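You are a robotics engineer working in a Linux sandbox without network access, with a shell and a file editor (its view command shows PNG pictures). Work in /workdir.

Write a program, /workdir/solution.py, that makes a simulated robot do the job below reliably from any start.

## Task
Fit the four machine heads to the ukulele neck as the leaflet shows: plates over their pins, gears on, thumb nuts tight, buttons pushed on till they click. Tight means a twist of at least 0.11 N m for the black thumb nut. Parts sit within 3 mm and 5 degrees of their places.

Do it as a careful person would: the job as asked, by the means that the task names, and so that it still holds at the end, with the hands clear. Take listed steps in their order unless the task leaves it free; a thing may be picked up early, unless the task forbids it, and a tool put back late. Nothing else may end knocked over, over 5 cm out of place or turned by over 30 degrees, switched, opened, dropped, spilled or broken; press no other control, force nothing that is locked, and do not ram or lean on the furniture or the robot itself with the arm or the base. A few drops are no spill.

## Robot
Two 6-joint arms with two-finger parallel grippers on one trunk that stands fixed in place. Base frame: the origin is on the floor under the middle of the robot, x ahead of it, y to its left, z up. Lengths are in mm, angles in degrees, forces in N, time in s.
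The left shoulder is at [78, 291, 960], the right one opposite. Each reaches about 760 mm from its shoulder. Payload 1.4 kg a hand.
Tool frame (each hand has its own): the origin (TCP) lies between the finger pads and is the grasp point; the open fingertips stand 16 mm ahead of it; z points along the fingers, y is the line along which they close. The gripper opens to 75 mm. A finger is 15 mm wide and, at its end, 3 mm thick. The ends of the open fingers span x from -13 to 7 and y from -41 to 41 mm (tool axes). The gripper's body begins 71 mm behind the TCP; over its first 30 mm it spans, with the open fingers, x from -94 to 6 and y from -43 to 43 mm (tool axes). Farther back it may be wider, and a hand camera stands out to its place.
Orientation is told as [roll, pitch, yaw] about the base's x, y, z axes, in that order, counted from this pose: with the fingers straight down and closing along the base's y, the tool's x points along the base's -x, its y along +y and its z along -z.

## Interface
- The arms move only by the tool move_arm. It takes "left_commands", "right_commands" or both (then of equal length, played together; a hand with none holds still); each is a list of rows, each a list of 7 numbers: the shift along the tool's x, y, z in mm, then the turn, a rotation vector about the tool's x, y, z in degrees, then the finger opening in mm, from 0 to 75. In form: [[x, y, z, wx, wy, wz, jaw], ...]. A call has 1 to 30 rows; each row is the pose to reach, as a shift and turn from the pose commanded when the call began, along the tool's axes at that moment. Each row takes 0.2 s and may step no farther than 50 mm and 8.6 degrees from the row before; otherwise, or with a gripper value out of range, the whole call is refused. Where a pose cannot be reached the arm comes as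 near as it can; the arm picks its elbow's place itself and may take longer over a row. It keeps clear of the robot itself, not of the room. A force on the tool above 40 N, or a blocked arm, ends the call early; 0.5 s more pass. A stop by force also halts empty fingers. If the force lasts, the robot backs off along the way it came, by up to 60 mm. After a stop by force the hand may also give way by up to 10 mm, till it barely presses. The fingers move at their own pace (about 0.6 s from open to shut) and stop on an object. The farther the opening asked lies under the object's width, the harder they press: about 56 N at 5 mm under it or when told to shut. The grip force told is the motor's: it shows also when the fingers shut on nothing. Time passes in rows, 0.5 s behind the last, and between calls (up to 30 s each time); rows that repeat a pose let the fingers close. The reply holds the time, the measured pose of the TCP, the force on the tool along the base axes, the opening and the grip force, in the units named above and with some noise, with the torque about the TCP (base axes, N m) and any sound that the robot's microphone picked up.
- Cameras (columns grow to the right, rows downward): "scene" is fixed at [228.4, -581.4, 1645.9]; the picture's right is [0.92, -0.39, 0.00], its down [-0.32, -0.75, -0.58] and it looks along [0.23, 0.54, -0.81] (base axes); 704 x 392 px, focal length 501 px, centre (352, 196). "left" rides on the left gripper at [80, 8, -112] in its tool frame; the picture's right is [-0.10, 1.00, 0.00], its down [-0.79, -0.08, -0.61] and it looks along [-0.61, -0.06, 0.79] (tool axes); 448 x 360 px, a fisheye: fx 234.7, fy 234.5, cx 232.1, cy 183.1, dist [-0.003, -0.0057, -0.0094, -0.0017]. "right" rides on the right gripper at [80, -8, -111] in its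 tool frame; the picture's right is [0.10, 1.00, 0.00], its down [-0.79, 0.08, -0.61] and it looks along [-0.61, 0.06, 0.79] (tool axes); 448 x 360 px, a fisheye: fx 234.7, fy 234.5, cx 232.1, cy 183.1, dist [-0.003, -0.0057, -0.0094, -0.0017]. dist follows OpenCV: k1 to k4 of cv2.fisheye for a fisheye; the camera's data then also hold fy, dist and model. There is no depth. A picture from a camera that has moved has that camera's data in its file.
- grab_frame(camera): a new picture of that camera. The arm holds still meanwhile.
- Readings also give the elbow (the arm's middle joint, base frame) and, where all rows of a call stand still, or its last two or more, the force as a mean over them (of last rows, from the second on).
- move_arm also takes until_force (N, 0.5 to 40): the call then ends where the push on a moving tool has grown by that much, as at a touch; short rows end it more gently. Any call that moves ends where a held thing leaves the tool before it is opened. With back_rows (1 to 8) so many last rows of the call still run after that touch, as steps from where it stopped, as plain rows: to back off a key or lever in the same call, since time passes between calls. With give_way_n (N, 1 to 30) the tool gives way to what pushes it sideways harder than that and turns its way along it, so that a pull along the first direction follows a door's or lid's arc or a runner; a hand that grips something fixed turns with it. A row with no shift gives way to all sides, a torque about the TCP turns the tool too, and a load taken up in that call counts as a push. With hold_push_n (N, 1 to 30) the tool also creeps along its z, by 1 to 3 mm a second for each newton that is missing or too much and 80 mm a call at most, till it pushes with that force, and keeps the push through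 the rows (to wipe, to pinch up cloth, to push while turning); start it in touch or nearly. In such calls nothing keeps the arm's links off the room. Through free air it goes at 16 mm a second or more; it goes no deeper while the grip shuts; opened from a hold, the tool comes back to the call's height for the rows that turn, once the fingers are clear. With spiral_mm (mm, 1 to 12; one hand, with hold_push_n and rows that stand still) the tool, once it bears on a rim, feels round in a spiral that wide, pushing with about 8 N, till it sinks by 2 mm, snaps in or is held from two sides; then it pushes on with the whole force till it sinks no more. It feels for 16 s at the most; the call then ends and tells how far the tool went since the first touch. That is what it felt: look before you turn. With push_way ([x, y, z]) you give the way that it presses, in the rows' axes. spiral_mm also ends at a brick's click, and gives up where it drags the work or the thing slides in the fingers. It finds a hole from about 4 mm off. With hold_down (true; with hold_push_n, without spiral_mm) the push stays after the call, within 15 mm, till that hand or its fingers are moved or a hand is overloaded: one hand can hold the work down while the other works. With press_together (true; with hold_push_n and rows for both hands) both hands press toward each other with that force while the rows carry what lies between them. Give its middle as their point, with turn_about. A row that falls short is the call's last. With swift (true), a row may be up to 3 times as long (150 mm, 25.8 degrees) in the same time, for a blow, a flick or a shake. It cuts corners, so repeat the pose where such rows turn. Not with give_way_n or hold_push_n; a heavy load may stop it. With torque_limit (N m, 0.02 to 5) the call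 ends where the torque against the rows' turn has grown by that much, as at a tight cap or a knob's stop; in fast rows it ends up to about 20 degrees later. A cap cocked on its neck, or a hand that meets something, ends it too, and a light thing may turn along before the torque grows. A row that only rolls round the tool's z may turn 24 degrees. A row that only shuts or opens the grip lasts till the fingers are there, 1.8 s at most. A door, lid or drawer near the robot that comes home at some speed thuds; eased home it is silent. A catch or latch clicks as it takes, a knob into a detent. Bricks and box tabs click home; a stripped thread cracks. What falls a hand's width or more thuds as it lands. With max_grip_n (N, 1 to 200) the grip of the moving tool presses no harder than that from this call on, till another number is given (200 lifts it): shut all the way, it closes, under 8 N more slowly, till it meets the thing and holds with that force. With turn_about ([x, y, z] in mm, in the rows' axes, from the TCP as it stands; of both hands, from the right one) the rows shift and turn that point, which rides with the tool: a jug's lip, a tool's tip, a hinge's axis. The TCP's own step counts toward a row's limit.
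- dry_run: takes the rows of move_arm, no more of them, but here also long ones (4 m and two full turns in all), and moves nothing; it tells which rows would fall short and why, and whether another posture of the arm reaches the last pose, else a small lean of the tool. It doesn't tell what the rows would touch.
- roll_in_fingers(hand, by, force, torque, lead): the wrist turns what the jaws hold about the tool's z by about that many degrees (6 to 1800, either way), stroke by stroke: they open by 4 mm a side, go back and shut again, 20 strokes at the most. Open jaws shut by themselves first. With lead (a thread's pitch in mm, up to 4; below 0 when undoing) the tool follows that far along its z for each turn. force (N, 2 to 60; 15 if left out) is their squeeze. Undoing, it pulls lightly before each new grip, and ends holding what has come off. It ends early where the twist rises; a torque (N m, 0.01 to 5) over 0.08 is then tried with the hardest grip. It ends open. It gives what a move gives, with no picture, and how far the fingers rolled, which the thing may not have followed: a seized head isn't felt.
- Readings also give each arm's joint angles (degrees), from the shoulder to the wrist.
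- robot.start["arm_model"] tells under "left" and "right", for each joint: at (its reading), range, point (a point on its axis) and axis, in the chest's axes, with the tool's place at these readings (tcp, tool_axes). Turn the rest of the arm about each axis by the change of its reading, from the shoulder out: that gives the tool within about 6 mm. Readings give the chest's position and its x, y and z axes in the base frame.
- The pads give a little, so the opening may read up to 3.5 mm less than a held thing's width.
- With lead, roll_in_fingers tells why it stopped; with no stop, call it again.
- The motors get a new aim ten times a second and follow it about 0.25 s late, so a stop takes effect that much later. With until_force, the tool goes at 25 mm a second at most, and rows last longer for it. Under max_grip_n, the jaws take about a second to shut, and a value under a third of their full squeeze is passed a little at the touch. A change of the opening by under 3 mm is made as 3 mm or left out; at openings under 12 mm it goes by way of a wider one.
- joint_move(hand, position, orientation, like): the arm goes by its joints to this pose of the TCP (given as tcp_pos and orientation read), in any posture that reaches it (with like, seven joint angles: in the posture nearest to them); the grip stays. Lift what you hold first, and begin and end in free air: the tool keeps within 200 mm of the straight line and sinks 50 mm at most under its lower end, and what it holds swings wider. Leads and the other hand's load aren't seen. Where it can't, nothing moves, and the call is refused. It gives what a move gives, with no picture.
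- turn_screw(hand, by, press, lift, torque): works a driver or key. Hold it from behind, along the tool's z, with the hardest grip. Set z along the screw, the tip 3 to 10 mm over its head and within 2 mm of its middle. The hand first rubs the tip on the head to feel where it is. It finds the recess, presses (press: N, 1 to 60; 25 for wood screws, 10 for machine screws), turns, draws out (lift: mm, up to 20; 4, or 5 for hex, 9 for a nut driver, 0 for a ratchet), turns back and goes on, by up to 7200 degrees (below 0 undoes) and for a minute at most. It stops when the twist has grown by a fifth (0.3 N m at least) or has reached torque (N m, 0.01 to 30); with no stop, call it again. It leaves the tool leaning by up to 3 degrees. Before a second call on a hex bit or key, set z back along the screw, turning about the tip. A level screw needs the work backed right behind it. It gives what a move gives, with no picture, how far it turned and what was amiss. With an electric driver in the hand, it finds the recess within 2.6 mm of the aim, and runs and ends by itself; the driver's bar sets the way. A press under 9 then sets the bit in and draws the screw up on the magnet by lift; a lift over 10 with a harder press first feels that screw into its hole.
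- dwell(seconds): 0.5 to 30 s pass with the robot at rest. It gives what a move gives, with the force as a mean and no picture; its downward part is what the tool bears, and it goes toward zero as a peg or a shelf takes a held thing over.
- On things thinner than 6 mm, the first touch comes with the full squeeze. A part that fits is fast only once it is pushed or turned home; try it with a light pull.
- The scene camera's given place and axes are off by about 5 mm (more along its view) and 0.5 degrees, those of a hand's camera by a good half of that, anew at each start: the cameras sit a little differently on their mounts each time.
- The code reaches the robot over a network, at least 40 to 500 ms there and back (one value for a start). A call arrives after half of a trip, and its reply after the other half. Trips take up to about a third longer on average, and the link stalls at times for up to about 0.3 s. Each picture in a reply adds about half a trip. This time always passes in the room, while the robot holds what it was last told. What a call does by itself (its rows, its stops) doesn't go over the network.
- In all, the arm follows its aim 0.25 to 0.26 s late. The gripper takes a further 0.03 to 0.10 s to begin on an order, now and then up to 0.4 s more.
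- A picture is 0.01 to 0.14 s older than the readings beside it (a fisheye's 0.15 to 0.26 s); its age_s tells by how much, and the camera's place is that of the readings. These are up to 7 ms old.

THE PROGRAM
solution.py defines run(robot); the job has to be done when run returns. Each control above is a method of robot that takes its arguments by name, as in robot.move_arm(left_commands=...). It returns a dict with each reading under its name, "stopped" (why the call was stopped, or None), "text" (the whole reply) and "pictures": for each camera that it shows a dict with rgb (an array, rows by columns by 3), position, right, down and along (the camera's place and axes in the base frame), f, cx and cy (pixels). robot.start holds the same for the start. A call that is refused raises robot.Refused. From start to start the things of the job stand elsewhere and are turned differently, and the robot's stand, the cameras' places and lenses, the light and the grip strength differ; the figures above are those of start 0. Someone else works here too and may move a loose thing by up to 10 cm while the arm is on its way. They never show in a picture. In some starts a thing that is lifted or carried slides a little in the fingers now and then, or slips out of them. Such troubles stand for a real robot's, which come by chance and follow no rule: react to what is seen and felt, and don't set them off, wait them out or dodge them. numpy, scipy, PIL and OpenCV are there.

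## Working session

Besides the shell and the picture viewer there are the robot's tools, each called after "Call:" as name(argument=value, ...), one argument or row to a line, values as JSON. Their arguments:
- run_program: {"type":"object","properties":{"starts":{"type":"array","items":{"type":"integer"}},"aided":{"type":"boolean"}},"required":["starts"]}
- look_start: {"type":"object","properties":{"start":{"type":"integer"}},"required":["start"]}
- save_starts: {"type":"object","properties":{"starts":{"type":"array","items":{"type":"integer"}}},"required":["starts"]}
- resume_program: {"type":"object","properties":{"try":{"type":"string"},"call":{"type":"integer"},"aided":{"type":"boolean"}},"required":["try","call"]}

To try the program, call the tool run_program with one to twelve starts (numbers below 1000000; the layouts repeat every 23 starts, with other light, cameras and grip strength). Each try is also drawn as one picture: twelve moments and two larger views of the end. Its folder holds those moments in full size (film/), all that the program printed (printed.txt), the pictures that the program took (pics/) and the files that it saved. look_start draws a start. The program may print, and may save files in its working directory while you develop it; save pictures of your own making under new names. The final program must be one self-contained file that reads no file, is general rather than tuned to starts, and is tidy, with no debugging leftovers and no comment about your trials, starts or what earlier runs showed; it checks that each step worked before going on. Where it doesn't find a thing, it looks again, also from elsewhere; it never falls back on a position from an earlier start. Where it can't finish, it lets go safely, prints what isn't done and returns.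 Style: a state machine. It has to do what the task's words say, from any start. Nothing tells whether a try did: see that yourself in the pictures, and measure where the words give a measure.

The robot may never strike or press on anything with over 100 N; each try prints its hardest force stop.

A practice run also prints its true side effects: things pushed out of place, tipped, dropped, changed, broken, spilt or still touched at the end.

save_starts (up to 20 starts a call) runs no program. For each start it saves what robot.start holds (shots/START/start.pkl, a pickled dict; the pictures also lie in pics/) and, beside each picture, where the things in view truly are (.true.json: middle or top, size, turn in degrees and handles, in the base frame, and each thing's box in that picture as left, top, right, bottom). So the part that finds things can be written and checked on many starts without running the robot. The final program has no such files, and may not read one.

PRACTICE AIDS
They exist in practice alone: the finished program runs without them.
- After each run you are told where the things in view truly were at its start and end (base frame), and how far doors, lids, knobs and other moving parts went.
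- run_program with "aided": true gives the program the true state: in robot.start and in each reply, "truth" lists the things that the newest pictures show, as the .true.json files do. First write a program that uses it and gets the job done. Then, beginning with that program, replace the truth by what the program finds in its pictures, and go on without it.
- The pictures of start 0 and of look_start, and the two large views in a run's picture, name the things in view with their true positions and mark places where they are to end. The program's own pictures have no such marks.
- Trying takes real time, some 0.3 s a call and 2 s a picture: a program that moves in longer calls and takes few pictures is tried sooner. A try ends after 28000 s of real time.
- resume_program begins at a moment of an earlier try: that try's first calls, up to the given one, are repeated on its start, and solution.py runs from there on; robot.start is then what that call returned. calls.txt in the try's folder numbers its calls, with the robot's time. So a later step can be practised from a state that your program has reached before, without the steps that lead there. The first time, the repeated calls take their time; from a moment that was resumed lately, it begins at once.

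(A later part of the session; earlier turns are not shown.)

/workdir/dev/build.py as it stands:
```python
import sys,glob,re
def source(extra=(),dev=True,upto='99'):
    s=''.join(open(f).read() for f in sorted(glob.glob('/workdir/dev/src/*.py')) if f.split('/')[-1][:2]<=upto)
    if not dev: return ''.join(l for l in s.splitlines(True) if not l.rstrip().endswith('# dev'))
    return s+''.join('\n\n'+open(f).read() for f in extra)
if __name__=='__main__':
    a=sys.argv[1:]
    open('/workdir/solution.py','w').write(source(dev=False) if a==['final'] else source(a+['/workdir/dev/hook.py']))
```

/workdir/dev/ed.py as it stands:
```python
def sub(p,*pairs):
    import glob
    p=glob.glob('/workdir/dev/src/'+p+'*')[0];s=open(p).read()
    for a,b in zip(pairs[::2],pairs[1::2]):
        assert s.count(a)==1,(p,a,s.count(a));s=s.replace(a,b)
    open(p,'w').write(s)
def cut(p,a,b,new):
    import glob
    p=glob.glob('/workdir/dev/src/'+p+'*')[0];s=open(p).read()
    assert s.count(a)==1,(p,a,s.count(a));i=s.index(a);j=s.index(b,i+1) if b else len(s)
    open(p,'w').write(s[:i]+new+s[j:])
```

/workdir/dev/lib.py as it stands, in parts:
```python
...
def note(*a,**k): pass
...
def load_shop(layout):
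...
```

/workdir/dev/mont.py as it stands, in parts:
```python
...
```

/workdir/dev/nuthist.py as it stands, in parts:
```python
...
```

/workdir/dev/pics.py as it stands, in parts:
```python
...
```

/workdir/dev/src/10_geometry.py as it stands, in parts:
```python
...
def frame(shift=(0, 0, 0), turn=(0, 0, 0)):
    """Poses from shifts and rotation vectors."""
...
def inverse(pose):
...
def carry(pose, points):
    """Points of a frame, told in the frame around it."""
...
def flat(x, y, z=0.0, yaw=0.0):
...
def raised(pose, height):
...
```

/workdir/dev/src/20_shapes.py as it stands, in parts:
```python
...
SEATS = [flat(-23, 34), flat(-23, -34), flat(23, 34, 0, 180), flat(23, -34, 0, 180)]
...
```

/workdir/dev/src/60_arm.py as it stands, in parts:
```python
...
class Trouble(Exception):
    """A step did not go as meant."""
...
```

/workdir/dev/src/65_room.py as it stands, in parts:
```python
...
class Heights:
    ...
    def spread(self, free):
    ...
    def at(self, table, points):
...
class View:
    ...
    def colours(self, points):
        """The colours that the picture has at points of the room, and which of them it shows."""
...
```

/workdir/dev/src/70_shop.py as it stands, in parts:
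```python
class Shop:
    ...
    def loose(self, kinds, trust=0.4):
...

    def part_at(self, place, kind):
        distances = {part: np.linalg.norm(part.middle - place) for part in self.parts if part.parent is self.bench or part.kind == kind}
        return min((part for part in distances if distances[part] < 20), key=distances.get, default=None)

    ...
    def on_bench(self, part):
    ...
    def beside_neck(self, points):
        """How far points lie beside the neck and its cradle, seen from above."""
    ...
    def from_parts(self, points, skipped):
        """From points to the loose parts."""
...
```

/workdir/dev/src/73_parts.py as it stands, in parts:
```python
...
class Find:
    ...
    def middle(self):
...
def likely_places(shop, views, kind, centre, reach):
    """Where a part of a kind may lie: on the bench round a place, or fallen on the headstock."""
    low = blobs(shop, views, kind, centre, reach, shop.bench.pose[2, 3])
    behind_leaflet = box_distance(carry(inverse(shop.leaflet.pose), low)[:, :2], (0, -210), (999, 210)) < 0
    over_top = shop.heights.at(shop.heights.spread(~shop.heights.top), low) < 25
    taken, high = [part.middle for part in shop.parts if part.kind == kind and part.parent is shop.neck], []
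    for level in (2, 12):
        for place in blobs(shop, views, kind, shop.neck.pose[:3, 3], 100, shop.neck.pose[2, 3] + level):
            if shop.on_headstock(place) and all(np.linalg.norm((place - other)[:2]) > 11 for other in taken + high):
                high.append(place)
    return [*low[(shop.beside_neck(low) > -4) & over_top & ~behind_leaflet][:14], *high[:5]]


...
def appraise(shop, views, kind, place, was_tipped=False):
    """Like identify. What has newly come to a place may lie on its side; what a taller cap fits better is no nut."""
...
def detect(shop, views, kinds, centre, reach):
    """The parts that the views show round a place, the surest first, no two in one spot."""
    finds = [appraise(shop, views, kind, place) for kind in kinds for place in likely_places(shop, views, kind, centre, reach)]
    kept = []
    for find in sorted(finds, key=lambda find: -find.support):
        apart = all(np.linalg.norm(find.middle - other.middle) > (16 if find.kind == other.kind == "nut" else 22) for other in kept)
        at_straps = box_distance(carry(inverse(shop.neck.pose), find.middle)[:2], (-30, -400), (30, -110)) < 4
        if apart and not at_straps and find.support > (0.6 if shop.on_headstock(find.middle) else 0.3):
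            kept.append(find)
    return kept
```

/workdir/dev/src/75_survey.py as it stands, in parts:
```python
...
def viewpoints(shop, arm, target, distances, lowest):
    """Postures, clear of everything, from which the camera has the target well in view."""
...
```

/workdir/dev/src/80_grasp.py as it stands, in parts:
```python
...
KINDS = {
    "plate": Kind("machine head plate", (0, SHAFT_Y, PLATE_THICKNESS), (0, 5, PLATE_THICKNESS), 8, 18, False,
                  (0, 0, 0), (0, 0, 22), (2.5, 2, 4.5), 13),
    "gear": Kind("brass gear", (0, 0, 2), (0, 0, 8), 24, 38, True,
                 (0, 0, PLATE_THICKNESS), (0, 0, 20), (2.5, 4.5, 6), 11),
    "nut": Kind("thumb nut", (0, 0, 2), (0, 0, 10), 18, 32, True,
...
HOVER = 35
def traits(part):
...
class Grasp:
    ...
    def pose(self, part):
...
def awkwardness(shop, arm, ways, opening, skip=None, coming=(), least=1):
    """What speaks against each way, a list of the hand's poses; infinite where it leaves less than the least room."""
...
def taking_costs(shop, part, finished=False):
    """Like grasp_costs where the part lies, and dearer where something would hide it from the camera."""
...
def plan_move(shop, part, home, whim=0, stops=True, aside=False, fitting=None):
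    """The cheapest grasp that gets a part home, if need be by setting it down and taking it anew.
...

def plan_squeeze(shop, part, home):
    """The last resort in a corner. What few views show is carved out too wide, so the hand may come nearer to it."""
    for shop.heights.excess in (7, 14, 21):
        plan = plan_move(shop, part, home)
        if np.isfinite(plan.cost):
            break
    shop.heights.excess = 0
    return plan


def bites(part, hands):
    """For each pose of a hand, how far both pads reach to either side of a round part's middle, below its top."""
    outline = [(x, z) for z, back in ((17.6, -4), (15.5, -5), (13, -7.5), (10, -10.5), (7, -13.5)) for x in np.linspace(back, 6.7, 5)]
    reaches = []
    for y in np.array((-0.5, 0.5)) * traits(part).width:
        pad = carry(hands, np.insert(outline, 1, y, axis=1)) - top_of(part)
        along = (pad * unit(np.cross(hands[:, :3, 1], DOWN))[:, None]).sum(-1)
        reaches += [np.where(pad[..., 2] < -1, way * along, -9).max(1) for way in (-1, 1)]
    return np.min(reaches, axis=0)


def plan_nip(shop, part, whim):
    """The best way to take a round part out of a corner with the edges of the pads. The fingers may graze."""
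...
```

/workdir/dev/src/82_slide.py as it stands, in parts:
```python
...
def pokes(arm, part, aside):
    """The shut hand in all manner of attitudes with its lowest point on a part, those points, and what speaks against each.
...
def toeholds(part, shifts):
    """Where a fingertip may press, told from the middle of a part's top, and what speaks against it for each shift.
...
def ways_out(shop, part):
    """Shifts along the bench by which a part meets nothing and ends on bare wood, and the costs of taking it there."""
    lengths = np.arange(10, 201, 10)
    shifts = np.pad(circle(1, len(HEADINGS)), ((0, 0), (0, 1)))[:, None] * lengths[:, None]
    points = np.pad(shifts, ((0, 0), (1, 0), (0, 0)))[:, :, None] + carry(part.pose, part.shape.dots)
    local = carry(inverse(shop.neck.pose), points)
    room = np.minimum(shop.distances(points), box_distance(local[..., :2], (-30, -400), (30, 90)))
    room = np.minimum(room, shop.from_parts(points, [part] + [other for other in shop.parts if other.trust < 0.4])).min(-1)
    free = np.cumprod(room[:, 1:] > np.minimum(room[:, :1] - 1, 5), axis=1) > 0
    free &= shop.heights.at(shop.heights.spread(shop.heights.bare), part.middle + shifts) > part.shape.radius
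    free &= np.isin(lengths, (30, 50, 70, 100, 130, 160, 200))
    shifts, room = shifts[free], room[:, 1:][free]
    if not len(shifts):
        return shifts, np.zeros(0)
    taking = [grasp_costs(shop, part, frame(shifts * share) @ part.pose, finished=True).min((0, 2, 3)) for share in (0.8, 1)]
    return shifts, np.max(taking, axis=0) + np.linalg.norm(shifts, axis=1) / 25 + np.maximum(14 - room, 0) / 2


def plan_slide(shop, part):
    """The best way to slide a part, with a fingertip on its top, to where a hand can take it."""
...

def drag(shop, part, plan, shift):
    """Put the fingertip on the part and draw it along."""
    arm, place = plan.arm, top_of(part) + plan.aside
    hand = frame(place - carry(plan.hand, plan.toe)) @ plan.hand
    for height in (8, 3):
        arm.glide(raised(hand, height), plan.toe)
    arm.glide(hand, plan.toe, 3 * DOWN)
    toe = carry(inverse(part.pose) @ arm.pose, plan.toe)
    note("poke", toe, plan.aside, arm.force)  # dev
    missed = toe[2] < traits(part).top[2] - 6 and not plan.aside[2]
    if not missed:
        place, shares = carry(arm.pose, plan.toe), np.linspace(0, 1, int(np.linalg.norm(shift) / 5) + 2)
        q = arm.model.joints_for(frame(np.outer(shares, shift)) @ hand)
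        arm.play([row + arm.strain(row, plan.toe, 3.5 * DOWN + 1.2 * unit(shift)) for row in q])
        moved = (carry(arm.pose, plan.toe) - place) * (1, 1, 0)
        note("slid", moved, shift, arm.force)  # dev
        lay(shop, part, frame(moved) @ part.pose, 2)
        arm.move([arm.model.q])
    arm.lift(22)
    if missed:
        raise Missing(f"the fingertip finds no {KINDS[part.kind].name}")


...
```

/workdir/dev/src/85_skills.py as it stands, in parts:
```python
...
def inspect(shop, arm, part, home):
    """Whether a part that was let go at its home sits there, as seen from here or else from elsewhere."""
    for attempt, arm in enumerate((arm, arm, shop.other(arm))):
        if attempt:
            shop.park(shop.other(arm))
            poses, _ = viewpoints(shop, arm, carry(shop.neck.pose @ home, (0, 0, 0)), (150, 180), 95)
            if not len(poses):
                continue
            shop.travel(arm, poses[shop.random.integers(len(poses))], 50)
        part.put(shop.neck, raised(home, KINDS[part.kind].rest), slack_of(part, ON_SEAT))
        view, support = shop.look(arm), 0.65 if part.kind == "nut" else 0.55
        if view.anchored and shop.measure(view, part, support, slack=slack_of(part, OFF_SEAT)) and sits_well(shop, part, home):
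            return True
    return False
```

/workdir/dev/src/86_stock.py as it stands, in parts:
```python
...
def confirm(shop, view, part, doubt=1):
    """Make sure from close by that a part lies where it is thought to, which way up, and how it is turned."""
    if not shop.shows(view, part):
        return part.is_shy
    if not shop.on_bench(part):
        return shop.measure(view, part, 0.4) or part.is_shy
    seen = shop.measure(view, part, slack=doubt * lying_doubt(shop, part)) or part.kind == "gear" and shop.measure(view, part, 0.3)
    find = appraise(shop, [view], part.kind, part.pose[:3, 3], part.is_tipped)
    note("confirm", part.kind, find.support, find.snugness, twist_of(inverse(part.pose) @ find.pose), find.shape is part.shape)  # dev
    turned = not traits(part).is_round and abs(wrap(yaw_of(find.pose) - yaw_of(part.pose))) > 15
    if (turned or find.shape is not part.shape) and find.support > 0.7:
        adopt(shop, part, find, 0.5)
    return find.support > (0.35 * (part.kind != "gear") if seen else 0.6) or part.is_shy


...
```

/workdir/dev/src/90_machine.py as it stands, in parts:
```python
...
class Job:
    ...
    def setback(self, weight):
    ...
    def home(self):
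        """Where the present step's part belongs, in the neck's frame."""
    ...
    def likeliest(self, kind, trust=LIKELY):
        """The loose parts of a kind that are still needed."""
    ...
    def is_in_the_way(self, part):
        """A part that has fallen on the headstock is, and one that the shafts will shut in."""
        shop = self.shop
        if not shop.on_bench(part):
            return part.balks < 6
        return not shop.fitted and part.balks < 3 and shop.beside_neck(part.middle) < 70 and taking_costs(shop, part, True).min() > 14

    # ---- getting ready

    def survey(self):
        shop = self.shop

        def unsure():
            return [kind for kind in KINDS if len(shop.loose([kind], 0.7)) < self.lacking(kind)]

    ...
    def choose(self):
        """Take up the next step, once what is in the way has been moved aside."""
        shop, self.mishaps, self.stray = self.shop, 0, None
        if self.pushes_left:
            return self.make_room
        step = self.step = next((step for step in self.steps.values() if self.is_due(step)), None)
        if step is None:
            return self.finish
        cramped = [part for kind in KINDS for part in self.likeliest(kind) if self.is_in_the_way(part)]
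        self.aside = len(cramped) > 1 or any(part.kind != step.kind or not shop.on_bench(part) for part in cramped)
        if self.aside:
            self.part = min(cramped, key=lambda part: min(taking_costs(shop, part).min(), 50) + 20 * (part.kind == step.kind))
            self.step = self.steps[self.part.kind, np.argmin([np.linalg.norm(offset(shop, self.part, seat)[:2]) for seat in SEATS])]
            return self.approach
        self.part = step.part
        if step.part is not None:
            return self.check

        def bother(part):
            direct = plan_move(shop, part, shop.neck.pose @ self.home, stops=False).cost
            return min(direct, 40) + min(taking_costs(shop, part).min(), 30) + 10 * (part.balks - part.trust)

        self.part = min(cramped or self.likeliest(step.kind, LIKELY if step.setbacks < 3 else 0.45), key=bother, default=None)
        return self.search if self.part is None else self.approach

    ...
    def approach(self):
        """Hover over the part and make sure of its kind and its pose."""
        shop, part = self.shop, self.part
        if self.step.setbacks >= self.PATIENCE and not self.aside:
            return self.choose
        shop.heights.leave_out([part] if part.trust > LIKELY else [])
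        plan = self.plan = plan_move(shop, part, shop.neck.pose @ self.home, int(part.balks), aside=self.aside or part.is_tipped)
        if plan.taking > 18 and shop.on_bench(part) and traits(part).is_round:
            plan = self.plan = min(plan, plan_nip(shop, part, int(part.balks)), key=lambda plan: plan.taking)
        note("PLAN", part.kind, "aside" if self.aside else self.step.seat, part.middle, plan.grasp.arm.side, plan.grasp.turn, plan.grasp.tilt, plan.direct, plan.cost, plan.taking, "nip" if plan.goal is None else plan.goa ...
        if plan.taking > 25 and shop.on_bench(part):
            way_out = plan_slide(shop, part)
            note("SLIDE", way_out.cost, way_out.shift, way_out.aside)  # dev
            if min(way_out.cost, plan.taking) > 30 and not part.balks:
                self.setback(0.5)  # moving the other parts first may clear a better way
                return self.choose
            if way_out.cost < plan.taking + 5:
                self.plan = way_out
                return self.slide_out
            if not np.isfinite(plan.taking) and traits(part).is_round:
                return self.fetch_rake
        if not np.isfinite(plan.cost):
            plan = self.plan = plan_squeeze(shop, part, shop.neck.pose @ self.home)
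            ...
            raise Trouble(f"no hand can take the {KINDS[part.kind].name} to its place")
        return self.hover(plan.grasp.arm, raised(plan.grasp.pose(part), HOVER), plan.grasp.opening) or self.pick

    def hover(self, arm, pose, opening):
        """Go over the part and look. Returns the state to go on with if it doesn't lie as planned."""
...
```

```bash
cd /workdir && cat dev/src/75_survey.py; python3 dev/pics.py 035_start24 110 153 173 215 274 357 277 279 282 285 361; grep -h -B3 "AFTER plate" runs/03[1-5]*/notes.txt | grep "see plate" | awk '{print $7}' | sort | uniq -c | tr '\n' ' '
```

```text
# -------------------------------------------------------------------------------------- survey

def find_neck(shop):
    """Look about from high up and match the neck's shape to the mahogany that shows."""
    views = []
    for inward, turn in ((-5, 0), (30, 10), (10, -35), (25, 45)):
        for arm in shop.arms:
            way = -np.sign(arm.linkage.foot[1])
            shop.travel(arm, lookout(arm, way * inward, 250, 50, 18, way * turn), 75)
            views.append(shop.look(arm))
            shop.measure_fingers(views[-1])
        if len(views) >= 4:
            merit, x, y, z, yaw = max(match_neck(views, z) for z in arm.linkage.foot[2] - np.arange(120, 241, 30))
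            trace("neck", merit, x, y, z, yaw)  # dev
            if merit > 0.4:
                shop.bench = Thing(shop.belief, "bench", None, None, flat(0, 0, z - NECK_HEIGHT), [0, 0, 25, 0, 0, 0])
                shop.neck = Thing(shop.belief, "neck", NECK, shop.bench, flat(x, y, NECK_HEIGHT, yaw), [25, 25, 0.2, 0.05, 0.05, 5])
                return views
    raise Trouble("the neck is not to be seen")


def match_neck(views, z):
    cells = grid(np.arange(100, 900, 6), np.arange(-700, 700, 6), [z])
    total, count = np.zeros((2, len(cells)), np.float32)
    for view in views:
        colour, shown = view.colours(cells)
        weight = shown / np.linalg.norm(cells - view.camera[:3, 3], axis=1) ** 4 * 400 ** 4
        total += weight * likeness("wood", colour) * ramp(colour[:, 1], 0.25, 0.15)
        count += weight
    wood = (total / (count + 0.05)).reshape(134, 234)
    best = []
    for yaw in range(-90, 91, 5):
        stencil = np.zeros((121, 121), np.uint8)
        for outline in (HEADSTOCK, grid((-22, 22), (-330, -100))[[0, 1, 3, 2]]):
            corners = carry(spin(2, yaw), np.c_[outline, 0 * outline[:, 0]])[:, 1::-1] / 6 + 60
            cv2.fillConvexPoly(stencil, cv2.convexHull(np.round(corners).astype(np.int32)), 1)
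        rim = cv2.dilate(stencil, np.ones((11, 11), np.uint8)) - stencil
        merit = cv2.filter2D(wood, -1, (stencil / stencil.sum() - rim / rim.sum()).astype(np.float32), borderType=cv2.BORDER_CONSTANT)
        best.append((merit.max(), *cells[merit.argmax()], yaw))
    return max(best)


def find_leaflet(shop):
    """Find the plane behind the neck in which all views agree on the leaflet's print, then its edges."""
    def poses(options):
        return shop.neck.pose @ frame(np.c_[options[:, :2], np.full(len(options), -NECK_HEIGHT)]) @ spin(2, options[:, 2])

    def best(options, count):
        marks = (np.array([sample(view.detail, view.picture.project(carry(into @ pose, sheet))) for view, into in views])
                 for pose in poses(options))
        return options[np.argsort([(mark ** 2).sum() - (mark.sum(0) ** 2).sum() for mark in marks])[:count]]

    views = [(view, inverse(view.camera)) for view in shop.survey]
    sheet = carry(spin(1, 30), grid([0], span(220, 6), np.arange(70, 290, 6)))
    coarse = best(grid(np.arange(25, 200, 6), [-110], span(22, 2)), 5)
    middle = poses(best(np.vstack([option + grid(span(4, 1.4), [0], span(1.2, 0.6)) for option in coarse]), 1))[0]
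    twists = np.outer(span(180, 3), np.eye(6)[1])
    merit = sum(shop.tracker(view, LEAFLET, shop.leaflet).sparse_scores(into @ middle, twists) for view, into in views)
    local = inverse(shop.bench.pose) @ middle @ twisted(twists[np.argmax(merit)])
    shop.leaflet = Thing(shop.belief, "leaflet", LEAFLET, shop.bench, local, [2, 3, 0, 0, 0, 0.5])
    trace("leaflet", twist_of(shop.leaflet.seen_from(shop.neck)), merit.max())  # dev


def viewpoints(shop, arm, target, distances, lowest):
    """Postures, clear of everything, from which the camera has the target well in view."""
    options = grid(distances, span(105, 15), np.arange(-20, 41, 10))
    gaze = unit(np.array([0, -0.28, 1.0]))
    points = carry(arm.model.mount, options[:, :1] * gaze)
    poses = hand_pose(target, bearing(target - arm.linkage.foot) + options[:, 1], options[:, 2], points)
    q = arm.model.joints_for(poses)
    tips = carry(poses, TIP)
    fit = (arm.linkage.spare(q) > 6) & (tips[:, 2] > shop.bench.pose[2, 3] + lowest)
    fit[fit] = shop.clearance(arm, q[fit], 75) > 25
    return poses[fit], options[fit]


def orbit(shop, arm, distances, lowest, count):
    """Take views of the headstock from postures that differ as much as they can, until so many have shown it."""
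    taken, views = [], []
    for _ in range(count + 2):
        poses, options = viewpoints(shop, arm, shop.neck.pose[:3, 3], distances, lowest)
        if sum(view.anchored for view in views) == count or not len(poses):
            break
        marks = options / (60, 60, 18)
        if taken:
            merit = np.linalg.norm(marks[:, None] - taken, axis=2).min(1) - 0.5 * marks[:, 0] - 0.3 * np.abs(marks[:, 1])
        else:
            merit = -np.abs(marks[:, 1]) - 0.5 * marks[:, 0]
        taken.append(marks[merit.argmax()])
        shop.travel(arm, poses[merit.argmax()], 75)
        views.append(shop.look(arm))
    return views


def cover(shop, arm, cells, wanted, count, height=190):
    """Take the views that show most of the cells; wanted tells how many more views each needs."""
    options = grid(span(75, 15), np.arange(200, 601, 50), (-15, 0, 15, 30), span(120, 30))
    poses = lookout(arm, options[:, 0], options[:, 1], shop.bench.pose[2, 3] + height - arm.linkage.foot[2], options[:, 2], options[:, 3])
    q = arm.model.joints_for(poses)
    local = carry(inverse(shop.neck.pose) @ poses, (0, 0, 0))
    fit = (arm.linkage.spare(q) > 6) & (np.abs(local[:, 1]) < 330) & (local[:, 0] < 90)
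    fit[fit] = shop.clearance(arm, q[fit], 75) > 30
    poses, sample_view = poses[fit], next(view for view in shop.survey if view.model is arm.model)
    worth = []
    for camera in poses @ arm.model.mount:
        shown = sample(sample_view.open_pixels, sample_view.picture.project(carry(inverse(camera), cells))) > 0.5
        shown[shown] = unscreened(shop, camera[:3, 3], cells[shown], margin=3)
        worth.append(shown * ramp(np.linalg.norm(cells - camera[:3, 3], axis=1), 560, 380))
    worth, views = np.array(worth), []
    for _ in range(count * (len(poses) > 0)):
        gains = worth @ np.maximum(wanted, 0) ** 2
        best = gains.argmax()
        if gains[best] < 0.02 * len(cells):
            break
        wanted -= worth[best]
        shop.travel(arm, poses[best], 75)
        views.append(shop.look(arm))
        worth[np.linalg.norm((poses @ arm.model.mount - poses[best] @ arm.model.mount)[:, :3, 3], axis=1) < 60] = 0
    return views


def bench_cells(shop):
    """Points all over the part of the bench that the arms can get at, and thicker where the headstock hides it."""
    cells, close = (carry(shop.neck.pose, grid(span(x, 22 / density), span(y, 30 / density), [4 - NECK_HEIGHT]))
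                    for x, y, density in ((320, 440, 1), (60, 110, 3)))
    cells = np.vstack([cells, close[shop.beside_neck(close) < 14]])
    reach = np.min([np.linalg.norm(cells[:, :2] - arm.linkage.foot[:2], axis=1) for arm in shop.arms], axis=0)
    return cells[(reach < 760) & (shop.distances(cells) > 0) & (shop.beside_neck(cells) > 4)]


def survey(shop):
    shop.neck = shop.leaflet = None
    for arm in shop.arms:
        arm.model.forget()
    lookouts = find_neck(shop)
    shop.survey = []
    arms = shop.nearest_first(shop.neck.pose[:3, 3])
    for arm in arms:
        shop.park(shop.other(arm))
        shop.survey += orbit(shop, arm, (260, 320, 400, 500), 190, 3)
        if not any(view.anchored and view.model is arm.model for view in shop.survey):
            raise Trouble(f"the {arm.side} camera does not make out the headstock")
    shop.survey += lookouts
    find_leaflet(shop)
    cells = bench_cells(shop)
    wanted = np.full(len(cells), 3.0)
    for arm in arms[::-1]:
        shop.park(shop.other(arm))
        shop.survey += orbit(shop, arm, (180, 220), 95, 2)
        shop.survey += cover(shop, arm, cells, wanted, 5)
    find_leaflet(shop)
    shop.heights = Heights(shop)
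      1 0.56       1 0.60       1 0.61       1 0.62       1 0.63       2 0.66       3 0.67       1 0.69       1 0.70       1 0.72       1 0.73       2 0.74       1 0.75       1 0.76       2 0.77       2 0.78       5 0.79       5 0.81       4 0.82       2 0.83       2 0.84       2 0.85       1 0.86       1 0.87       1 0.89 
```

View /workdir/out/m.png

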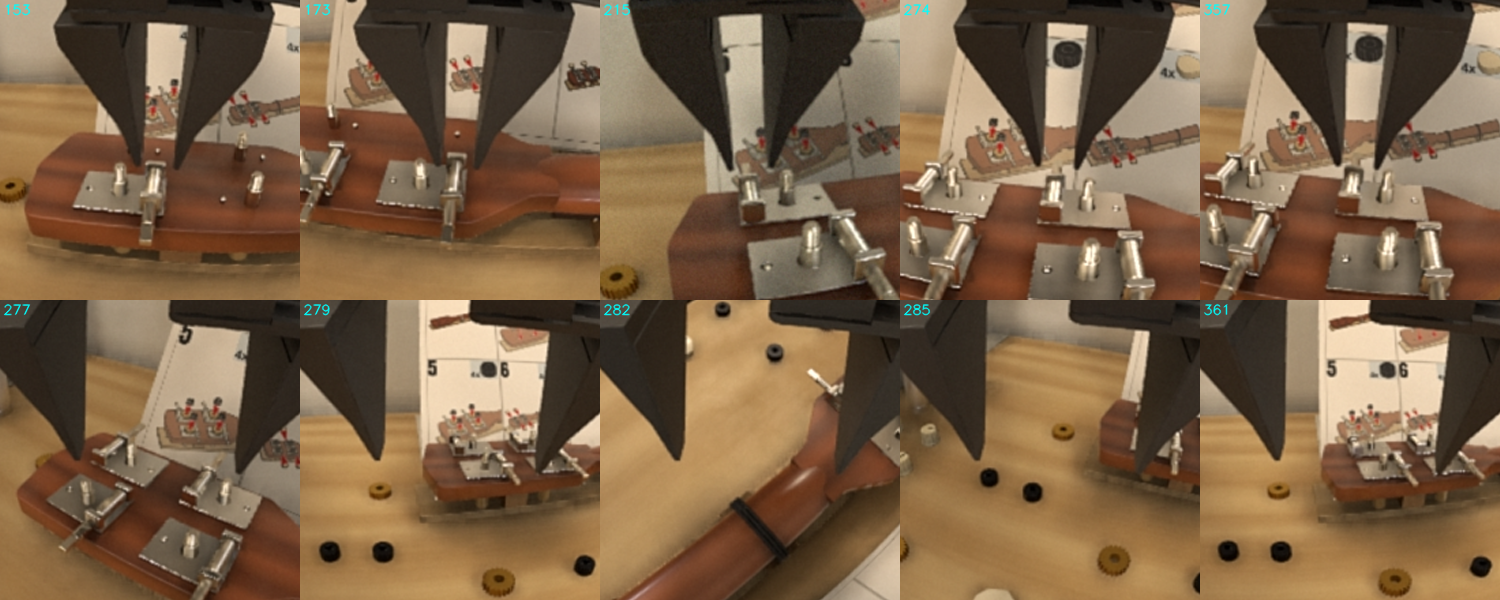

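```bash
cd /workdir && grep -v "line up\|lower\|coax\|STATE\|pick off\|gap\|set down\|see neck\|touch\|see .* ok\|LEAF" runs/035_start83/notes.txt | cut -c1-200 | sed -n '4,75p'; python3 dev/pics.py 035_start83 110 65 67 71 73 95 97
```

```text
[51 t=144] SURVEYED ('nut', 1.0, 449.0, -78.0) ('button', 1.0, 273.0, -259.0) ('button', 1.0, 417.0, -205.0) ('button', 1.0, 361.0, -231.0) ('button', 1.0, 419.0, -127.0) ('gear', 0.99, 347.0, -120.0)
[51 t=144] PUSH AT 1 [  0. 100.   0.  38.] 20.0
[62 t=204]   see leaflet NO sup 0.94 n 181 sur 7.7 [ 3.02 -1.18  3.16 -0.34 -0.62  0.68]
[62 t=204] PLAN gear aside [ 392.3  -278.75  744.7 ] right 105.0 -10.0 False 17.15 4.92 [396.  -78.  740.7] 0 0
[65 t=217] confirm gear 0.51 0.36 [-0.03  0.77  0.    0.    0.   -0.  ] True
[67 t=220]   see gear NO sup 0.20 n 55 sur 0.4 [-0.06  0.09  0.04  0.01  0.01  0.01]
[67 t=220]   see gear NO sup 0.20 n 55 sur 0.4 [-0.06  0.09  0.04  0.01  0.01  0.01]
[67 t=220] TROUBLE the brass gear has gone
[69 t=226] PLAN gear aside [ 393.56 -278.9   747.21] right 105.0 -10.0 False 18.45 6.21 [396.   -78.   743.21] 0 0
[71 t=231] confirm gear 0.63 0.42 [-0.13  0.58  0.    0.    0.   -0.  ] True
[73 t=235]   see gear NO sup 0.15 n 53 sur 0.5 [-0.06  0.1   0.05  0.01  0.01  0.  ]
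[73 t=235]   see gear NO sup 0.15 n 53 sur 0.5 [-0.06  0.1   0.05  0.01  0.01  0.  ]
[73 t=235] TROUBLE the brass gear has gone
[92 t=296] FOUND ('gear', 0.91, 393.0, -277.0) ('gear', 0.9, 519.0, -139.0)
[92 t=296] PLAN gear aside [ 392.89 -277.02  747.58] right 105.0 -5.0 False 18.0 6.18 [396.   -78.   743.58] 0 0
[95 t=310] confirm gear 0.64 0.47 [-0.05  0.26  0.    0.    0.   -0.  ] True
[97 t=313]   see gear NO sup 0.04 n 48 sur 0.4 [-0.11  0.1   0.02  0.    0.01  0.01]
[97 t=313]   see gear NO sup 0.04 n 48 sur 0.4 [-0.11  0.1   0.02  0.    0.01  0.01]
[102 t=325]   see gear NO sup 0.19 n 53 sur 3.5 [-2.77  0.02 -0.41 -0.01 -0.44 -0.01]
[102 t=325]   see gear NO sup 0.19 n 53 sur 3.5 [-2.77  0.02 -0.41 -0.01 -0.44 -0.01]
[104 t=330]   see gear NO sup 0.14 n 51 sur 0.6 [-0.37  0.08  0.03 -0.08 -0.23 -0.01]
[104 t=330]   see gear NO sup 0.14 n 51 sur 0.6 [-0.37  0.08  0.03 -0.08 -0.23 -0.01]
[107 t=340] PLAN plate 0 [  99.53 -535.39  749.6 ] left 0.0 -30.0 True inf inf [ 431.29 -305.47  793.36] 0 0
[107 t=340] SLIDE 28.16 [ -7.76 -28.98   0.  ] [0. 0. 0.]
[111 t=357] confirm plate 0.0 0.0 [ 0.    0.    0.    0.    0.   64.97] True
[118 t=381] FOUND ('plate', 0.82, 101.0, -536.0) ('plate', 0.79, 168.0, -436.0)
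[118 t=381] PLAN plate 0 [ 101.   -536.16  749.9 ] left 0.0 -30.0 True inf inf [ 431.35 -304.98  793.65] 0 0
[118 t=381] SLIDE 27.97 [ -7.76 -28.98   0.  ] [0. 0. 0.]
[121 t=400] confirm plate 0.0 0.0 [ 0.    0.    0.    0.    0.   64.69] True
[124 t=411] poke [0.81 5.48 4.25] [0. 0. 0.] [-1.1  1.6  6.3]
[125 t=413] slid [ -2.98 -21.77   0.  ] [ -7.76 -28.98   0.  ] [0.3 0.8 5.6]
[128 t=417] confirm plate 0.0 0.0 [ 0.  -0.   0.   0.   0.  63.6] True
[128 t=417] TROUBLE the machine head plate has not come along
[136 t=444] FOUND ('plate', 0.9, 167.0, -437.0) ('plate', 0.81, 99.0, -557.0)
[136 t=444] PLAN plate 0 [ 295.25 -341.29  750.24] right 0.0 15.0 True 9.42 6.16 [ 431.38 -304.94  793.98] 0 0
[139 t=458] confirm plate 0.88 0.5 [-0.17  0.    0.    0.    0.   -0.06] True
[157 t=500] AFTER plate [ 0.1  -0.57 -0.02  0.07  0.84 -0.58]
[157 t=500] PLAN plate 1 [  99.1  -557.31  750.11] right 0.0 35.0 True 25.1 16.06 [ 382.19 -352.68  793.88] 0 0
[161 t=516] confirm plate 0.73 0.48 [-0.56 -0.09  0.    0.    0.    0.04] True
[180 t=563] AFTER plate [ 0.27 -0.29  0.2   0.09  0.98 -0.43]
[180 t=563] PLAN plate 2 [ 166.68 -436.73  752.17] left 0.0 -30.0 True inf inf [ 462.57 -339.14  795.91] 0 0
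[180 t=563] SLIDE 27.57 [-112.58  -65.      0.  ] [6.3 0.  0. ]
[183 t=587]   see plate NO sup 0.07 n 113 sur 7.4 [-18.5  -14.72   0.96  -0.14   0.63  18.25]
[183 t=587] confirm plate 0.0 0.0 [ 4.8  -2.41  0.    0.    0.   45.32] True
[191 t=615] FOUND ('plate', 0.89, 212.0, -358.0) ('plate', 0.64, 83.0, -442.0)
[191 t=615] PLAN plate 2 [ 212.29 -358.14  752.16] left 0.0 -30.0 True inf inf [ 462.54 -339.2   795.9 ] 0 0
[191 t=615] SLIDE 10.17 [60.62 35.    0.  ] [0. 0. 0.]
[194 t=633] confirm plate 0.79 0.54 [-0.14  0.06  0.    0.    0.   -0.04] True
[197 t=644] poke [-0.44  6.17  1.92] [0. 0. 0.] [-1.   1.4  2.4]
[198 t=647] slid [62.93 32.59  0.  ] [60.62 35.    0.  ] [-1.8 -0.7  1.4]
[201 t=652] confirm plate 0.82 0.52 [-0.    0.    0.    0.    0.   -0.01] True
[201 t=652] PLAN plate 2 [ 273.7  -325.41  751.86] right 180.0 -10.0 True 14.58 8.55 [ 462.69 -339.26  795.6 ] 0 0
[203 t=658] confirm plate 0.79 0.58 [ 0.01  0.04  0.    0.    0.   -0.76] True
[221 t=702] AFTER plate [-0.53 -0.15  0.1   0.13 -0.16 -0.05]
[221 t=702] PLAN plate 3 [  83.28 -442.32  751.45] left 0.0 -30.0 True inf inf [ 413.85 -386.34  795.2 ] 0 0
[221 t=702] SLIDE inf None None
[221 t=702] PLAN plate squeeze [  83.28 -442.32  751.45] left 0.0 -30.0 True inf inf
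[221 t=702] TROUBLE no hand can take the machine head plate to its place
[231 t=738] FOUND ('plate', 0.57, 84.0, -442.0)
[231 t=738] PLAN plate 3 [  83.63 -442.48  751.45] left 0.0 -30.0 True inf inf [ 413.85 -386.34  795.2 ] 0 0
[231 t=738] SLIDE inf None None
[231 t=738] PLAN plate squeeze [  83.63 -442.48  751.45] left 0.0 -30.0 True inf inf
[231 t=738] TROUBLE no hand can take the machine head plate to its place
[239 t=766] FOUND
[247 t=791] FOUND ('plate', 0.6, 370.0, -377.0)
[247 t=791] PLAN plate aside [ 369.62 -377.43  801.39] right 180.0 0.0 False 22.37 9.26 [ 299.   -180.75  744.44] 0 0
[250 t=807]   see plate NO sup 0.13 n 83 sur 4.3 [  3.95   2.29  -0.04   1.47   0.54 -15.64]
[263 t=847] FOUND
[271 t=870] FOUND
[271 t=870] PLAN plate 3 [  81.92 -443.22  751.19] left 0.0 -30.0 True inf inf [ 413.89 -386.87  794.95] 0 0
[271 t=870] SLIDE inf None None
[271 t=870] PLAN plate 3 [  81.92 -443.22  751.19] left 0.0 -30.0 True inf inf [ 413.89 -386.87  794.95] 0 0
```

View /workdir/out/m.png

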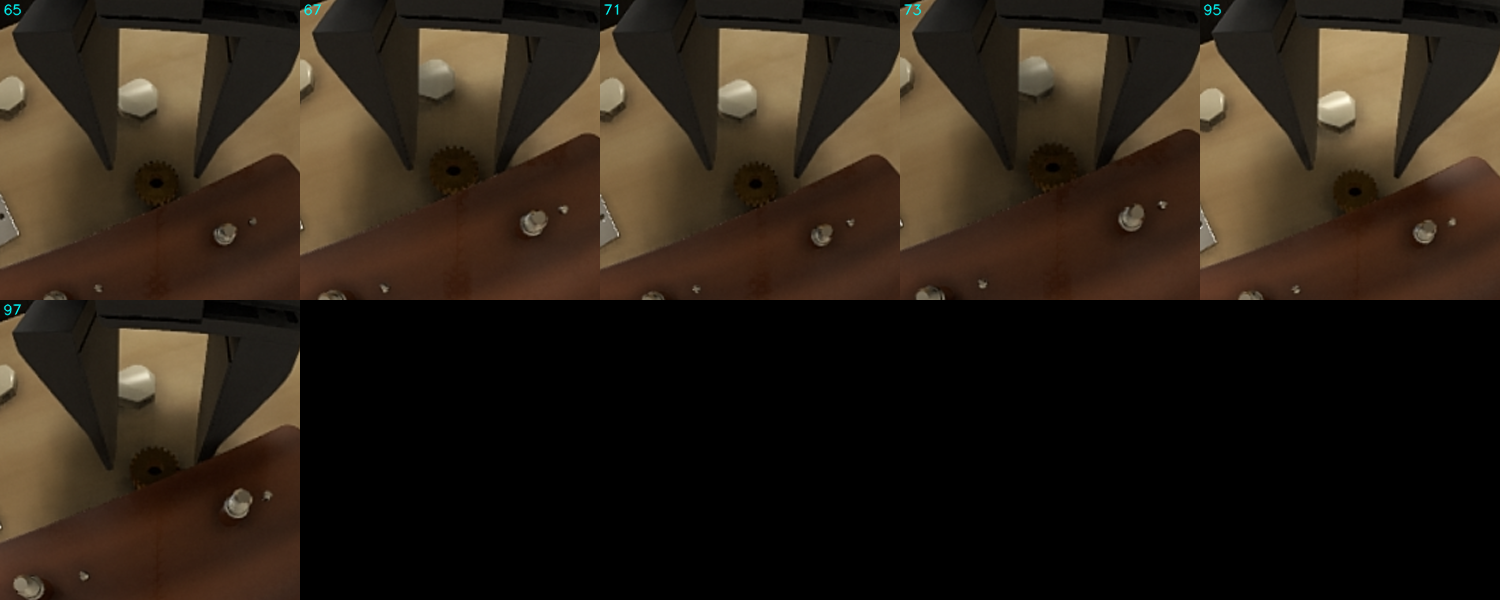

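```bash
cd /workdir && python3 dev/nuthist.py 035_start83 100 200 "machine head" 2>&1 | cut -c1-200 | head -20; cat > dev/t29.py <<'E'
from lib import *
shop=load_shop(14)
for p in shop.loose(['plate'])[1:]: shop.parts.remove(p)
p=shop.loose(['plate'])[0];shop.parts=[q for q in shop.parts if q.trust>.5]
p.local=inverse(shop.bench.pose)@flat(83,-442,shop.bench.pose[2,3],-66)@flat(*-p.shape.middle[:2])
print(p.middle,taking_costs(shop,p).min())
s,o=ways_out(shop,p);print(len(s),np.isfinite(o).sum());[print(s[i],o[i]) for i in np.argsort(o)[:8]]
arm=shop.arms[1]
for aside,_ in toeholds(p,s):
    hands,toes,taste=pokes(arm,p,aside)
    c=awkwardness(shop,arm,[hands,raised(hands,22)],0,p,least=-1)+taste
    print(aside,np.isfinite(c).sum(),c.min())
t=time.time();r=plan_slide(shop,p);print(r.cost,r.shift,r.aside,time.time()-t)
E
python3 dev/t29.py
```

```text
100
145 [297,-338,779][44,13,56]-124
147 [295,-338,803][44,13,56]-124
148 [423,-296,829][44,13,56]-135
150 [426,-295,817][44,13,56]-135
152 [425,-295,808][44,13,56]-135
153 [426,-295,802][44,13,56]-135
154 [426,-295,797][44,13,56]-135
167 [426,-295,797][44,13,56]-135 [110,-557,778][44,13,56]-153
169 [426,-295,797][44,13,56]-135 [109,-555,802][44,13,56]-153
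170 [426,-295,797][44,13,56]-135 [376,-343,830][44,13,56]-135
171 [426,-295,797][44,13,56]-135 [375,-342,830][44,13,56]-135
173 [426,-295,797][44,13,56]-135 [376,-341,817][44,13,56]-135
175 [426,-295,797][44,13,56]-135 [377,-342,809][44,13,56]-135
176 [426,-295,797][44,13,56]-135 [378,-343,803][44,13,56]-135
177 [426,-295,797][44,13,56]-135 [378,-343,797][44,13,56]-135
[  83.   -442.    745.87] inf
15 0
[130.   0.   0.] inf
[173.21 100.     0.  ] inf
[91.92 91.92  0.  ] inf
[-35.   -60.62   0.  ] inf
[-18.12 -67.61   0.  ] inf
[ -0. -70.   0.] inf
[ 12.94 -48.3    0.  ] inf
[ 18.12 -67.61   0.  ] inf
[0. 0. 0.] 199 3.3333333333333313
[6.3 0.  0. ] 212 3.361221672868667
[4.45 4.45 0.  ] 198 3.470516439134919
[0.  6.3 0. ] 185 3.599999999999998
[-4.45  4.45  0.  ] 177 3.470516439134919
[-6.3  0.   0. ] 182 3.3333333333333313
[-4.45 -4.45  0.  ] 199 3.2139249297916592
[-0.  -6.3  0. ] 205 3.075627009897045
[ 4.45 -4.45  0.  ] 213 3.239636254224113
inf None None 0.2889995574951172
```

```bash
cd /workdir && grep "^\[111 \|^\[121 \|^\[128 " runs/035_start83/notes.txt | cut -c1-150; python3 - <<'E'
import sys;sys.path.insert(0,'dev')
from ed import *
cut('80','''

def plan_squeeze(shop''','''

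def bites(''','')
sub('82','''    lengths = np.arange(10, 201, 10)
''','''    lengths = np.arange(10, 301, 10)
''','''(30, 50, 70, 100, 130, 160, 200))''','''(30, 50, 70, 100, 130, 160, 200, 250, 300))''','''def drag(shop, part, plan, shift):''','''def plan_fetch(shop, part, home, aside):
    """How to take a part, or else how to slide it to where it can be taken.

    What few views show is carved out too wide, so as a last resort the hand may come nearer to it."""
    for shop.heights.excess in (0, 7, 14, 21):
        plan = plan_move(shop, part, home, int(part.balks), aside=aside or part.is_tipped)
        if plan.taking > 18 and shop.on_bench(part) and traits(part).is_round:
            plan = min(plan, plan_nip(shop, part, int(part.balks)), key=lambda plan: plan.taking)
        if plan.taking > 25 and shop.on_bench(part):
            way_out = plan_slide(shop, part)
            plan = way_out if way_out.cost < plan.taking + 5 else plan
        if np.isfinite(plan.cost):
            break
    note("excess", shop.heights.excess) if shop.heights.excess else 0  # dev
    shop.heights.excess = 0
    return plan


def drag(shop, part, plan, shift):''')
cut('90','''        plan = self.plan = plan_move(shop, part, shop.neck.pose @ self.home, int''','''        return self.hover(plan.grasp.arm, raised(plan.grasp.pose(part), HOVER), plan.grasp.opening)''','''        plan = self.plan = plan_fetch(shop, part, shop.neck.pose @ self.home, self.aside)
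        if isinstance(plan, Slide):
            note("SLIDE", part.middle, plan.cost, plan.shift, plan.aside)  # dev
            if plan.cost < 30 or part.balks:
                return self.slide_out
            self.setback(0.5)  # moving the other parts first may clear a better way
            return self.choose
        note("PLAN", part.kind, "aside" if self.aside else self.step.seat, part.middle, plan.grasp.arm.side, plan.grasp.turn, plan.grasp.tilt, plan.direct, plan.cost, plan.taking, "nip" if plan.goal is None else plan.goal[:3, 3], plan.grasp.cant, plan.grasp.beyond)  # dev
        if not np.isfinite(plan.taking) and traits(part).is_round and shop.on_bench(part):
            return self.fetch_rake
        if not np.isfinite(plan.cost):
            raise Trouble(f"no hand can take the {KINDS[part.kind].name} to its place")
''')
sub('90','''        cramped = [part for kind in KINDS for part in self.likeliest(kind) if self.is_in_the_way(part)]
''','''        needed = [part for kind in KINDS for part in self.likeliest(kind)]
        self.drop_false_finds(needed)
        cramped = [part for part in needed if part in shop.parts and self.is_in_the_way(part)]
''','''        if not shop.on_bench(part):
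            return part.balks < 6
        return not shop.fitted and part.balks < 3 and shop.beside_neck(part.middle) < 70 and taking_costs(shop, part, True).min() > 14
''','''        if not shop.on_bench(part):
            return True
        return not shop.fitted and part.balks < 3 and shop.beside_neck(part.middle) < 70 and taking_costs(shop, part, True).min() > 14

    def drop_false_finds(self, needed):
        """What seems to lie on the headstock, but is one too many or can never be grasped, is a glint of the fittings."""
        shop = self.shop
        for part in shop.loose(KINDS, 0):
            if not shop.on_bench(part) and (part not in needed or part.balks >= 6):
                shop.parts.remove(part)
''')
sub('73','''        if apart and not at_straps and''','''        doubled = any(np.linalg.norm((find.pose - part.pose)[:2, 3]) < 8 for part in shop.fitted_parts(find.kind))
        if apart and not at_straps and not doubled and''','''[part.middle for part in shop.parts if part.kind == kind and part.parent is shop.neck], []''','''[part.middle for part in shop.fitted_parts(kind)], []''')
sub('70','''    def part_at(self''','''    def fitted_parts(self, kind):
        return [part for part in self.parts if part.kind == kind and part.parent is self.neck]

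    def part_at(self''')
sub('85','''            poses, _ = viewpoints(shop, arm, carry(shop.neck.pose @ home, (0, 0, 0)), (150, 180), 95)
            if not len(poses):
                continue
''','''            choices = (viewpoints(shop, arm, carry(shop.neck.pose, share * home[:3, 3]), (150, 180), 95)[0] for share in (1, 0, -1))
            poses = next(filter(len, choices), None)
            if poses is None:
                continue
''','''0.65 if part.kind == "nut" else 0.55
''','''{"plate": 0.42, "gear": 0.55, "nut": 0.65}[part.kind]
''')
sub('86','''    find = appraise(shop, [view], part.kind, part.pose[:3, 3], part.is_tipped)
''','''    if not view.colours(part.pose[None, :3, 3])[1][0]:
        return seen or part.is_shy
    find = appraise(shop, [view], part.kind, part.pose[:3, 3], part.is_tipped)
''')
E
python3 dev/t29.py | tail -18; grep -h -B3 "AFTER gear" runs/03[1-5]*/notes.txt | grep "see gear" | awk '{print $7}' | sort | uniq -c | tr '\n' ' '; echo;  grep -h -B3 "AFTER nut" runs/03[1-5]*/notes.txt | grep "see nut" | awk '{print $7}' | sort | uniq -c | tr '\n' ' '; grep -c "look_closer" runs/03[1-5]*/notes.txt
```

```text
[111 t=357]   see plate ok sup 0.89 n 100 sur 1.4 [ 4.43 -2.72  1.3  -0.1  -0.25 -0.1 ]
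[111 t=357] confirm plate 0.0 0.0 [ 0.    0.    0.    0.    0.   64.97] True
[111 t=357] STATE find_again
[121 t=400]   see plate ok sup 0.77 n 104 sur 0.6 [ 0.76 -1.81  0.15  0.04 -0.06  0.53]
[121 t=400] confirm plate 0.0 0.0 [ 0.    0.    0.    0.    0.   64.69] True
[128 t=417]   see plate ok sup 0.96 n 114 sur 1.6 [ 0.36  2.18  1.47 -0.21 -0.2   1.24]
[128 t=417] confirm plate 0.0 0.0 [ 0.  -0.   0.   0.   0.  63.6] True
[128 t=417] TROUBLE the machine head plate has not come along
[128 t=417] STATE recover
[128 t=417] STATE find_again
[216.51 125.     0.  ] 13.160530514279463
[259.81 150.     0.  ] 16.575332315225126
[173.21 100.     0.  ] inf
[130.   0.   0.] inf
[91.92 91.92  0.  ] inf
[-35.   -60.62   0.  ] inf
[-18.12 -67.61   0.  ] inf
[ -0. -70.   0.] inf
[0. 0. 0.] 199 3.3333333333333313
[6.3 0.  0. ] 212 3.361221672868667
[4.45 4.45 0.  ] 198 3.470516439134919
[0.  6.3 0. ] 185 3.599999999999998
[-4.45  4.45  0.  ] 177 3.470516439134919
[-6.3  0.   0. ] 182 3.3333333333333313
[-4.45 -4.45  0.  ] 199 3.2139249297916592
[-0.  -6.3  0. ] 205 3.075627009897045
[ 4.45 -4.45  0.  ] 213 3.239636254224113
inf None None 9.60435700416565
      1 0.00       1 0.11       1 0.38       1 0.59       1 0.61       1 0.62       1 0.64       5 0.68       1 0.69       4 0.70       2 0.71       2 0.72       6 0.73       4 0.74       2 0.75       4 0.76       4 0.77       6 0.78       2 0.79       3 0.80       5 0.81       2 0.82       3 0.83       5 0.84       3 0.85       6 0.88       2 0.90       1 0.91       3 0.92       1 0.93       1 0.94       1 0.98 
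      1 0.68       1 0.73       1 0.76       1 0.78       2 0.81       1 0.85       3 0.88       4 0.89       4 0.92       2 0.93       3 0.96      14 1.00 runs/031_start28/notes.txt:0
runs/031_start35/notes.txt:0
runs/031_start43/notes.txt:0
runs/031_start54/notes.txt:1
runs/032_start66/notes.txt:0
runs/032_start74/notes.txt:0
runs/032_start89/notes.txt:0
runs/032_start97/notes.txt:0
runs/033_start115/notes.txt:0
runs/033_start138/notes.txt:0
runs/033_start69/notes.txt:0
runs/033_start92/notes.txt:0
runs/034_start161/notes.txt:0
runs/034_start32/notes.txt:0
runs/034_start60/notes.txt:0
runs/034_start64/notes.txt:0
runs/035_start24/notes.txt:2
runs/035_start26/notes.txt:0
runs/035_start55/notes.txt:1
runs/035_start83/notes.txt:1
```

```bash
cd /workdir && python3 - <<'E'
import sys;sys.path.insert(0,'dev')
from ed import *
sub('82','''    return shifts, np.max(taking, axis=0) + np.linalg.norm(shifts, axis=1) / 25 + np.maximum(14 - room, 0) / 2
''','''    costs = np.max(taking, axis=0) + np.linalg.norm(shifts, axis=1) / 25 + np.maximum(14 - room, 0) / 2
    in_two_stages = (costs + np.linalg.norm(shifts[:, None] - shifts, axis=-1) / 8).min(1) + 25
    return shifts, np.minimum(costs, in_two_stages)
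''')
E
cat > dev/t30.py <<'E'
"random displacements of one part: can the planner still get it to a graspable place?"
from lib import *
L=int(sys.argv[1]);shop=load_shop(L);shop.parts=[q for q in shop.parts if q.trust>.5]
rng=np.random.default_rng(L);N=int(sys.argv[2])
real=[p for k in KINDS for p in sorted(shop.loose([k]),key=lambda p:-p.trust)[:4]]
free=shop.heights.spread(shop.heights.bare)
def trial(p,xy):
    before=[q for q in real if list(KINDS).index(q.kind)<list(KINDS).index(p.kind)]
    keep=shop.parts;shop.parts=[q for q in keep if q not in before and (q.kind!=p.kind or q is p)];old=p.local
    shop.fitted={(q.kind,s) for q in before for s in range(4)}
    p.local=frame(np.append(xy-p.middle[:2],0))@p.local;home=shop.neck.pose@SEATS[3]@frame(KINDS[p.kind].home) if p.kind!='button' else shop.neck.pose@SEATS[0]@frame(KINDS[p.kind].home);out=[]
    for k in range(4):
        plan=plan_fetch(shop,p,home,False)
        if isinstance(plan,Slide): out.append(f'S{plan.cost:.0f}{plan.shift[:2].round()}');p.local=frame(plan.shift)@p.local
        else: out.append(f'{"nip" if plan.goal is None else "G"}{plan.cost:.0f}/{plan.taking:.0f}');break
    p.local=old;shop.parts=keep;return out
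if len(sys.argv)>3: print(trial(next(p for p in real if p.kind==sys.argv[3]),np.array(sys.argv[4:6],float)))
n=0
while n<N:
    p=real[rng.integers(len(real))];a=rng.uniform(0,7);xy=p.middle[:2]+rng.uniform(50,100)*np.array([np.cos(a),np.sin(a)])
    if shop.heights.at(free,xy)<p.shape.radius or shop.beside_neck(np.append(xy,740))<p.shape.radius or shop.from_parts(np.append(xy,742),[p])<p.shape.radius+3: continue
    n+=1;r=trial(p,xy)
    if len(r)>1 or 'inf' in r[-1] or 'nip' in r[-1]: print(L,p.kind,p.middle[:2].round(),xy.round(),r,flush=True)
E
(time python3 dev/t30.py 14 0 plate 83 -442) 2>&1 | head -3; grep -B12 "STATE look_closer" runs/035_start55/notes.txt runs/035_start83/notes.txt | cut -d- -f2- | cut -c1-160; grep -n "TROUBLE" runs/035_start55/notes.txt
```

```text
['S17[ -0. -70.]', 'G16/4']

real	0m12.315s
[338 t=996]   see gear NO sup 0.05 n 40 sur 0.4 [-0.14  0.01 -0.06 -0.01 -0.02 -0.01]
[338 t=996]   see gear ok sup 0.40 n 42 sur 2.7 [ 1.19  0.11  0.86  0.05  0.57 -0.01]
[339 t=1000] lower 11 0 [-1.69 -0.34  8.19 -0.    0.24  0.13] [-1.2  1.5  0. ]
[340 t=1003] lower 4.6 0 [ 0.42  0.46  7.38 -0.07 -0.17  0.16] [-0.4  1.5  0.6]
[341 t=1010] coax 0 [-1.91 -0.08 -0.29 -0.06  0.79  0.07] [-0.4  0.3  0.4]
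[342 t=1014] lower 0 3 [-1.27  0.05 -0.82 -0.1   0.53  0.1 ] [-0.4  1.3  2.6]
[342 t=1014] STATE release
[344 t=1020] STATE check
[345 t=1020]   see neck ok sup 0.75 n 133 sur 0.4 [-0.03  0.2   0.04  0.01  0.04  0.02]
[345 t=1020]   see gear ok sup 0.74 n 61 sur 2.3 [ 0.28 -0.    0.41  0.01  0.    0.02]
[345 t=1020]   see gear NO sup 0.02 n 42 sur 0.4 [-0.1   0.02 -0.14 -0.01 -0.04 -0.01]
[345 t=1020]   see gear NO sup 0.47 n 40 sur 0.8 [-0.06 -0.16 -0.23 -0.08  0.08  0.01]
runs/035_start55/notes.txt:[347 t=1029] STATE look_closer
-
[353 t=1153]   see gear ok sup 0.86 n 50 sur 1.0 [-0.19 -0.08  0.11 -0.07 -0.73  0.  ]
[353 t=1153] line up [-1.14  0.79 -0.75  0.82 -0.05 -0.  ]
[353 t=1153] STATE put_on
[354 t=1157] lower 11 0 [-0.79  1.28 11.31  0.01 -0.07 -0.07] [-0.2  0.4 -0.4]
[355 t=1160] lower 4.6 0 [ 0.02  0.08  4.66 -0.19 -0.08 -0.  ] [-0.4 -0.5 -0.7]
[356 t=1164] lower 0 3 [-0.62  0.06  0.28  0.09  0.02 -0.06] [-0.6 -0.2  2.8]
[356 t=1164] STATE release
[358 t=1169] STATE check
[359 t=1169]   see neck ok sup 0.91 n 137 sur 0.7 [ 0.27  0.1   0.33  0.04 -0.06 -0.08]
[359 t=1169]   see gear ok sup 0.77 n 30 sur 1.5 [-0.23  0.38  0.4  -0.18 -0.02 -0.  ]
[359 t=1169]   see gear* ok sup 0.83 n 52 sur 1.6 [ 1.26 -0.32 -0.95 -2.42 -6.95  0.03]
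[359 t=1169] AFTER gear [ 1.23 -0.4  -0.83 -2.44 -6.94 -0.  ]
runs/035_start83/notes.txt:[360 t=1172] STATE look_closer
347:[289 t=852] TROUBLE the brass gear misses its post
```

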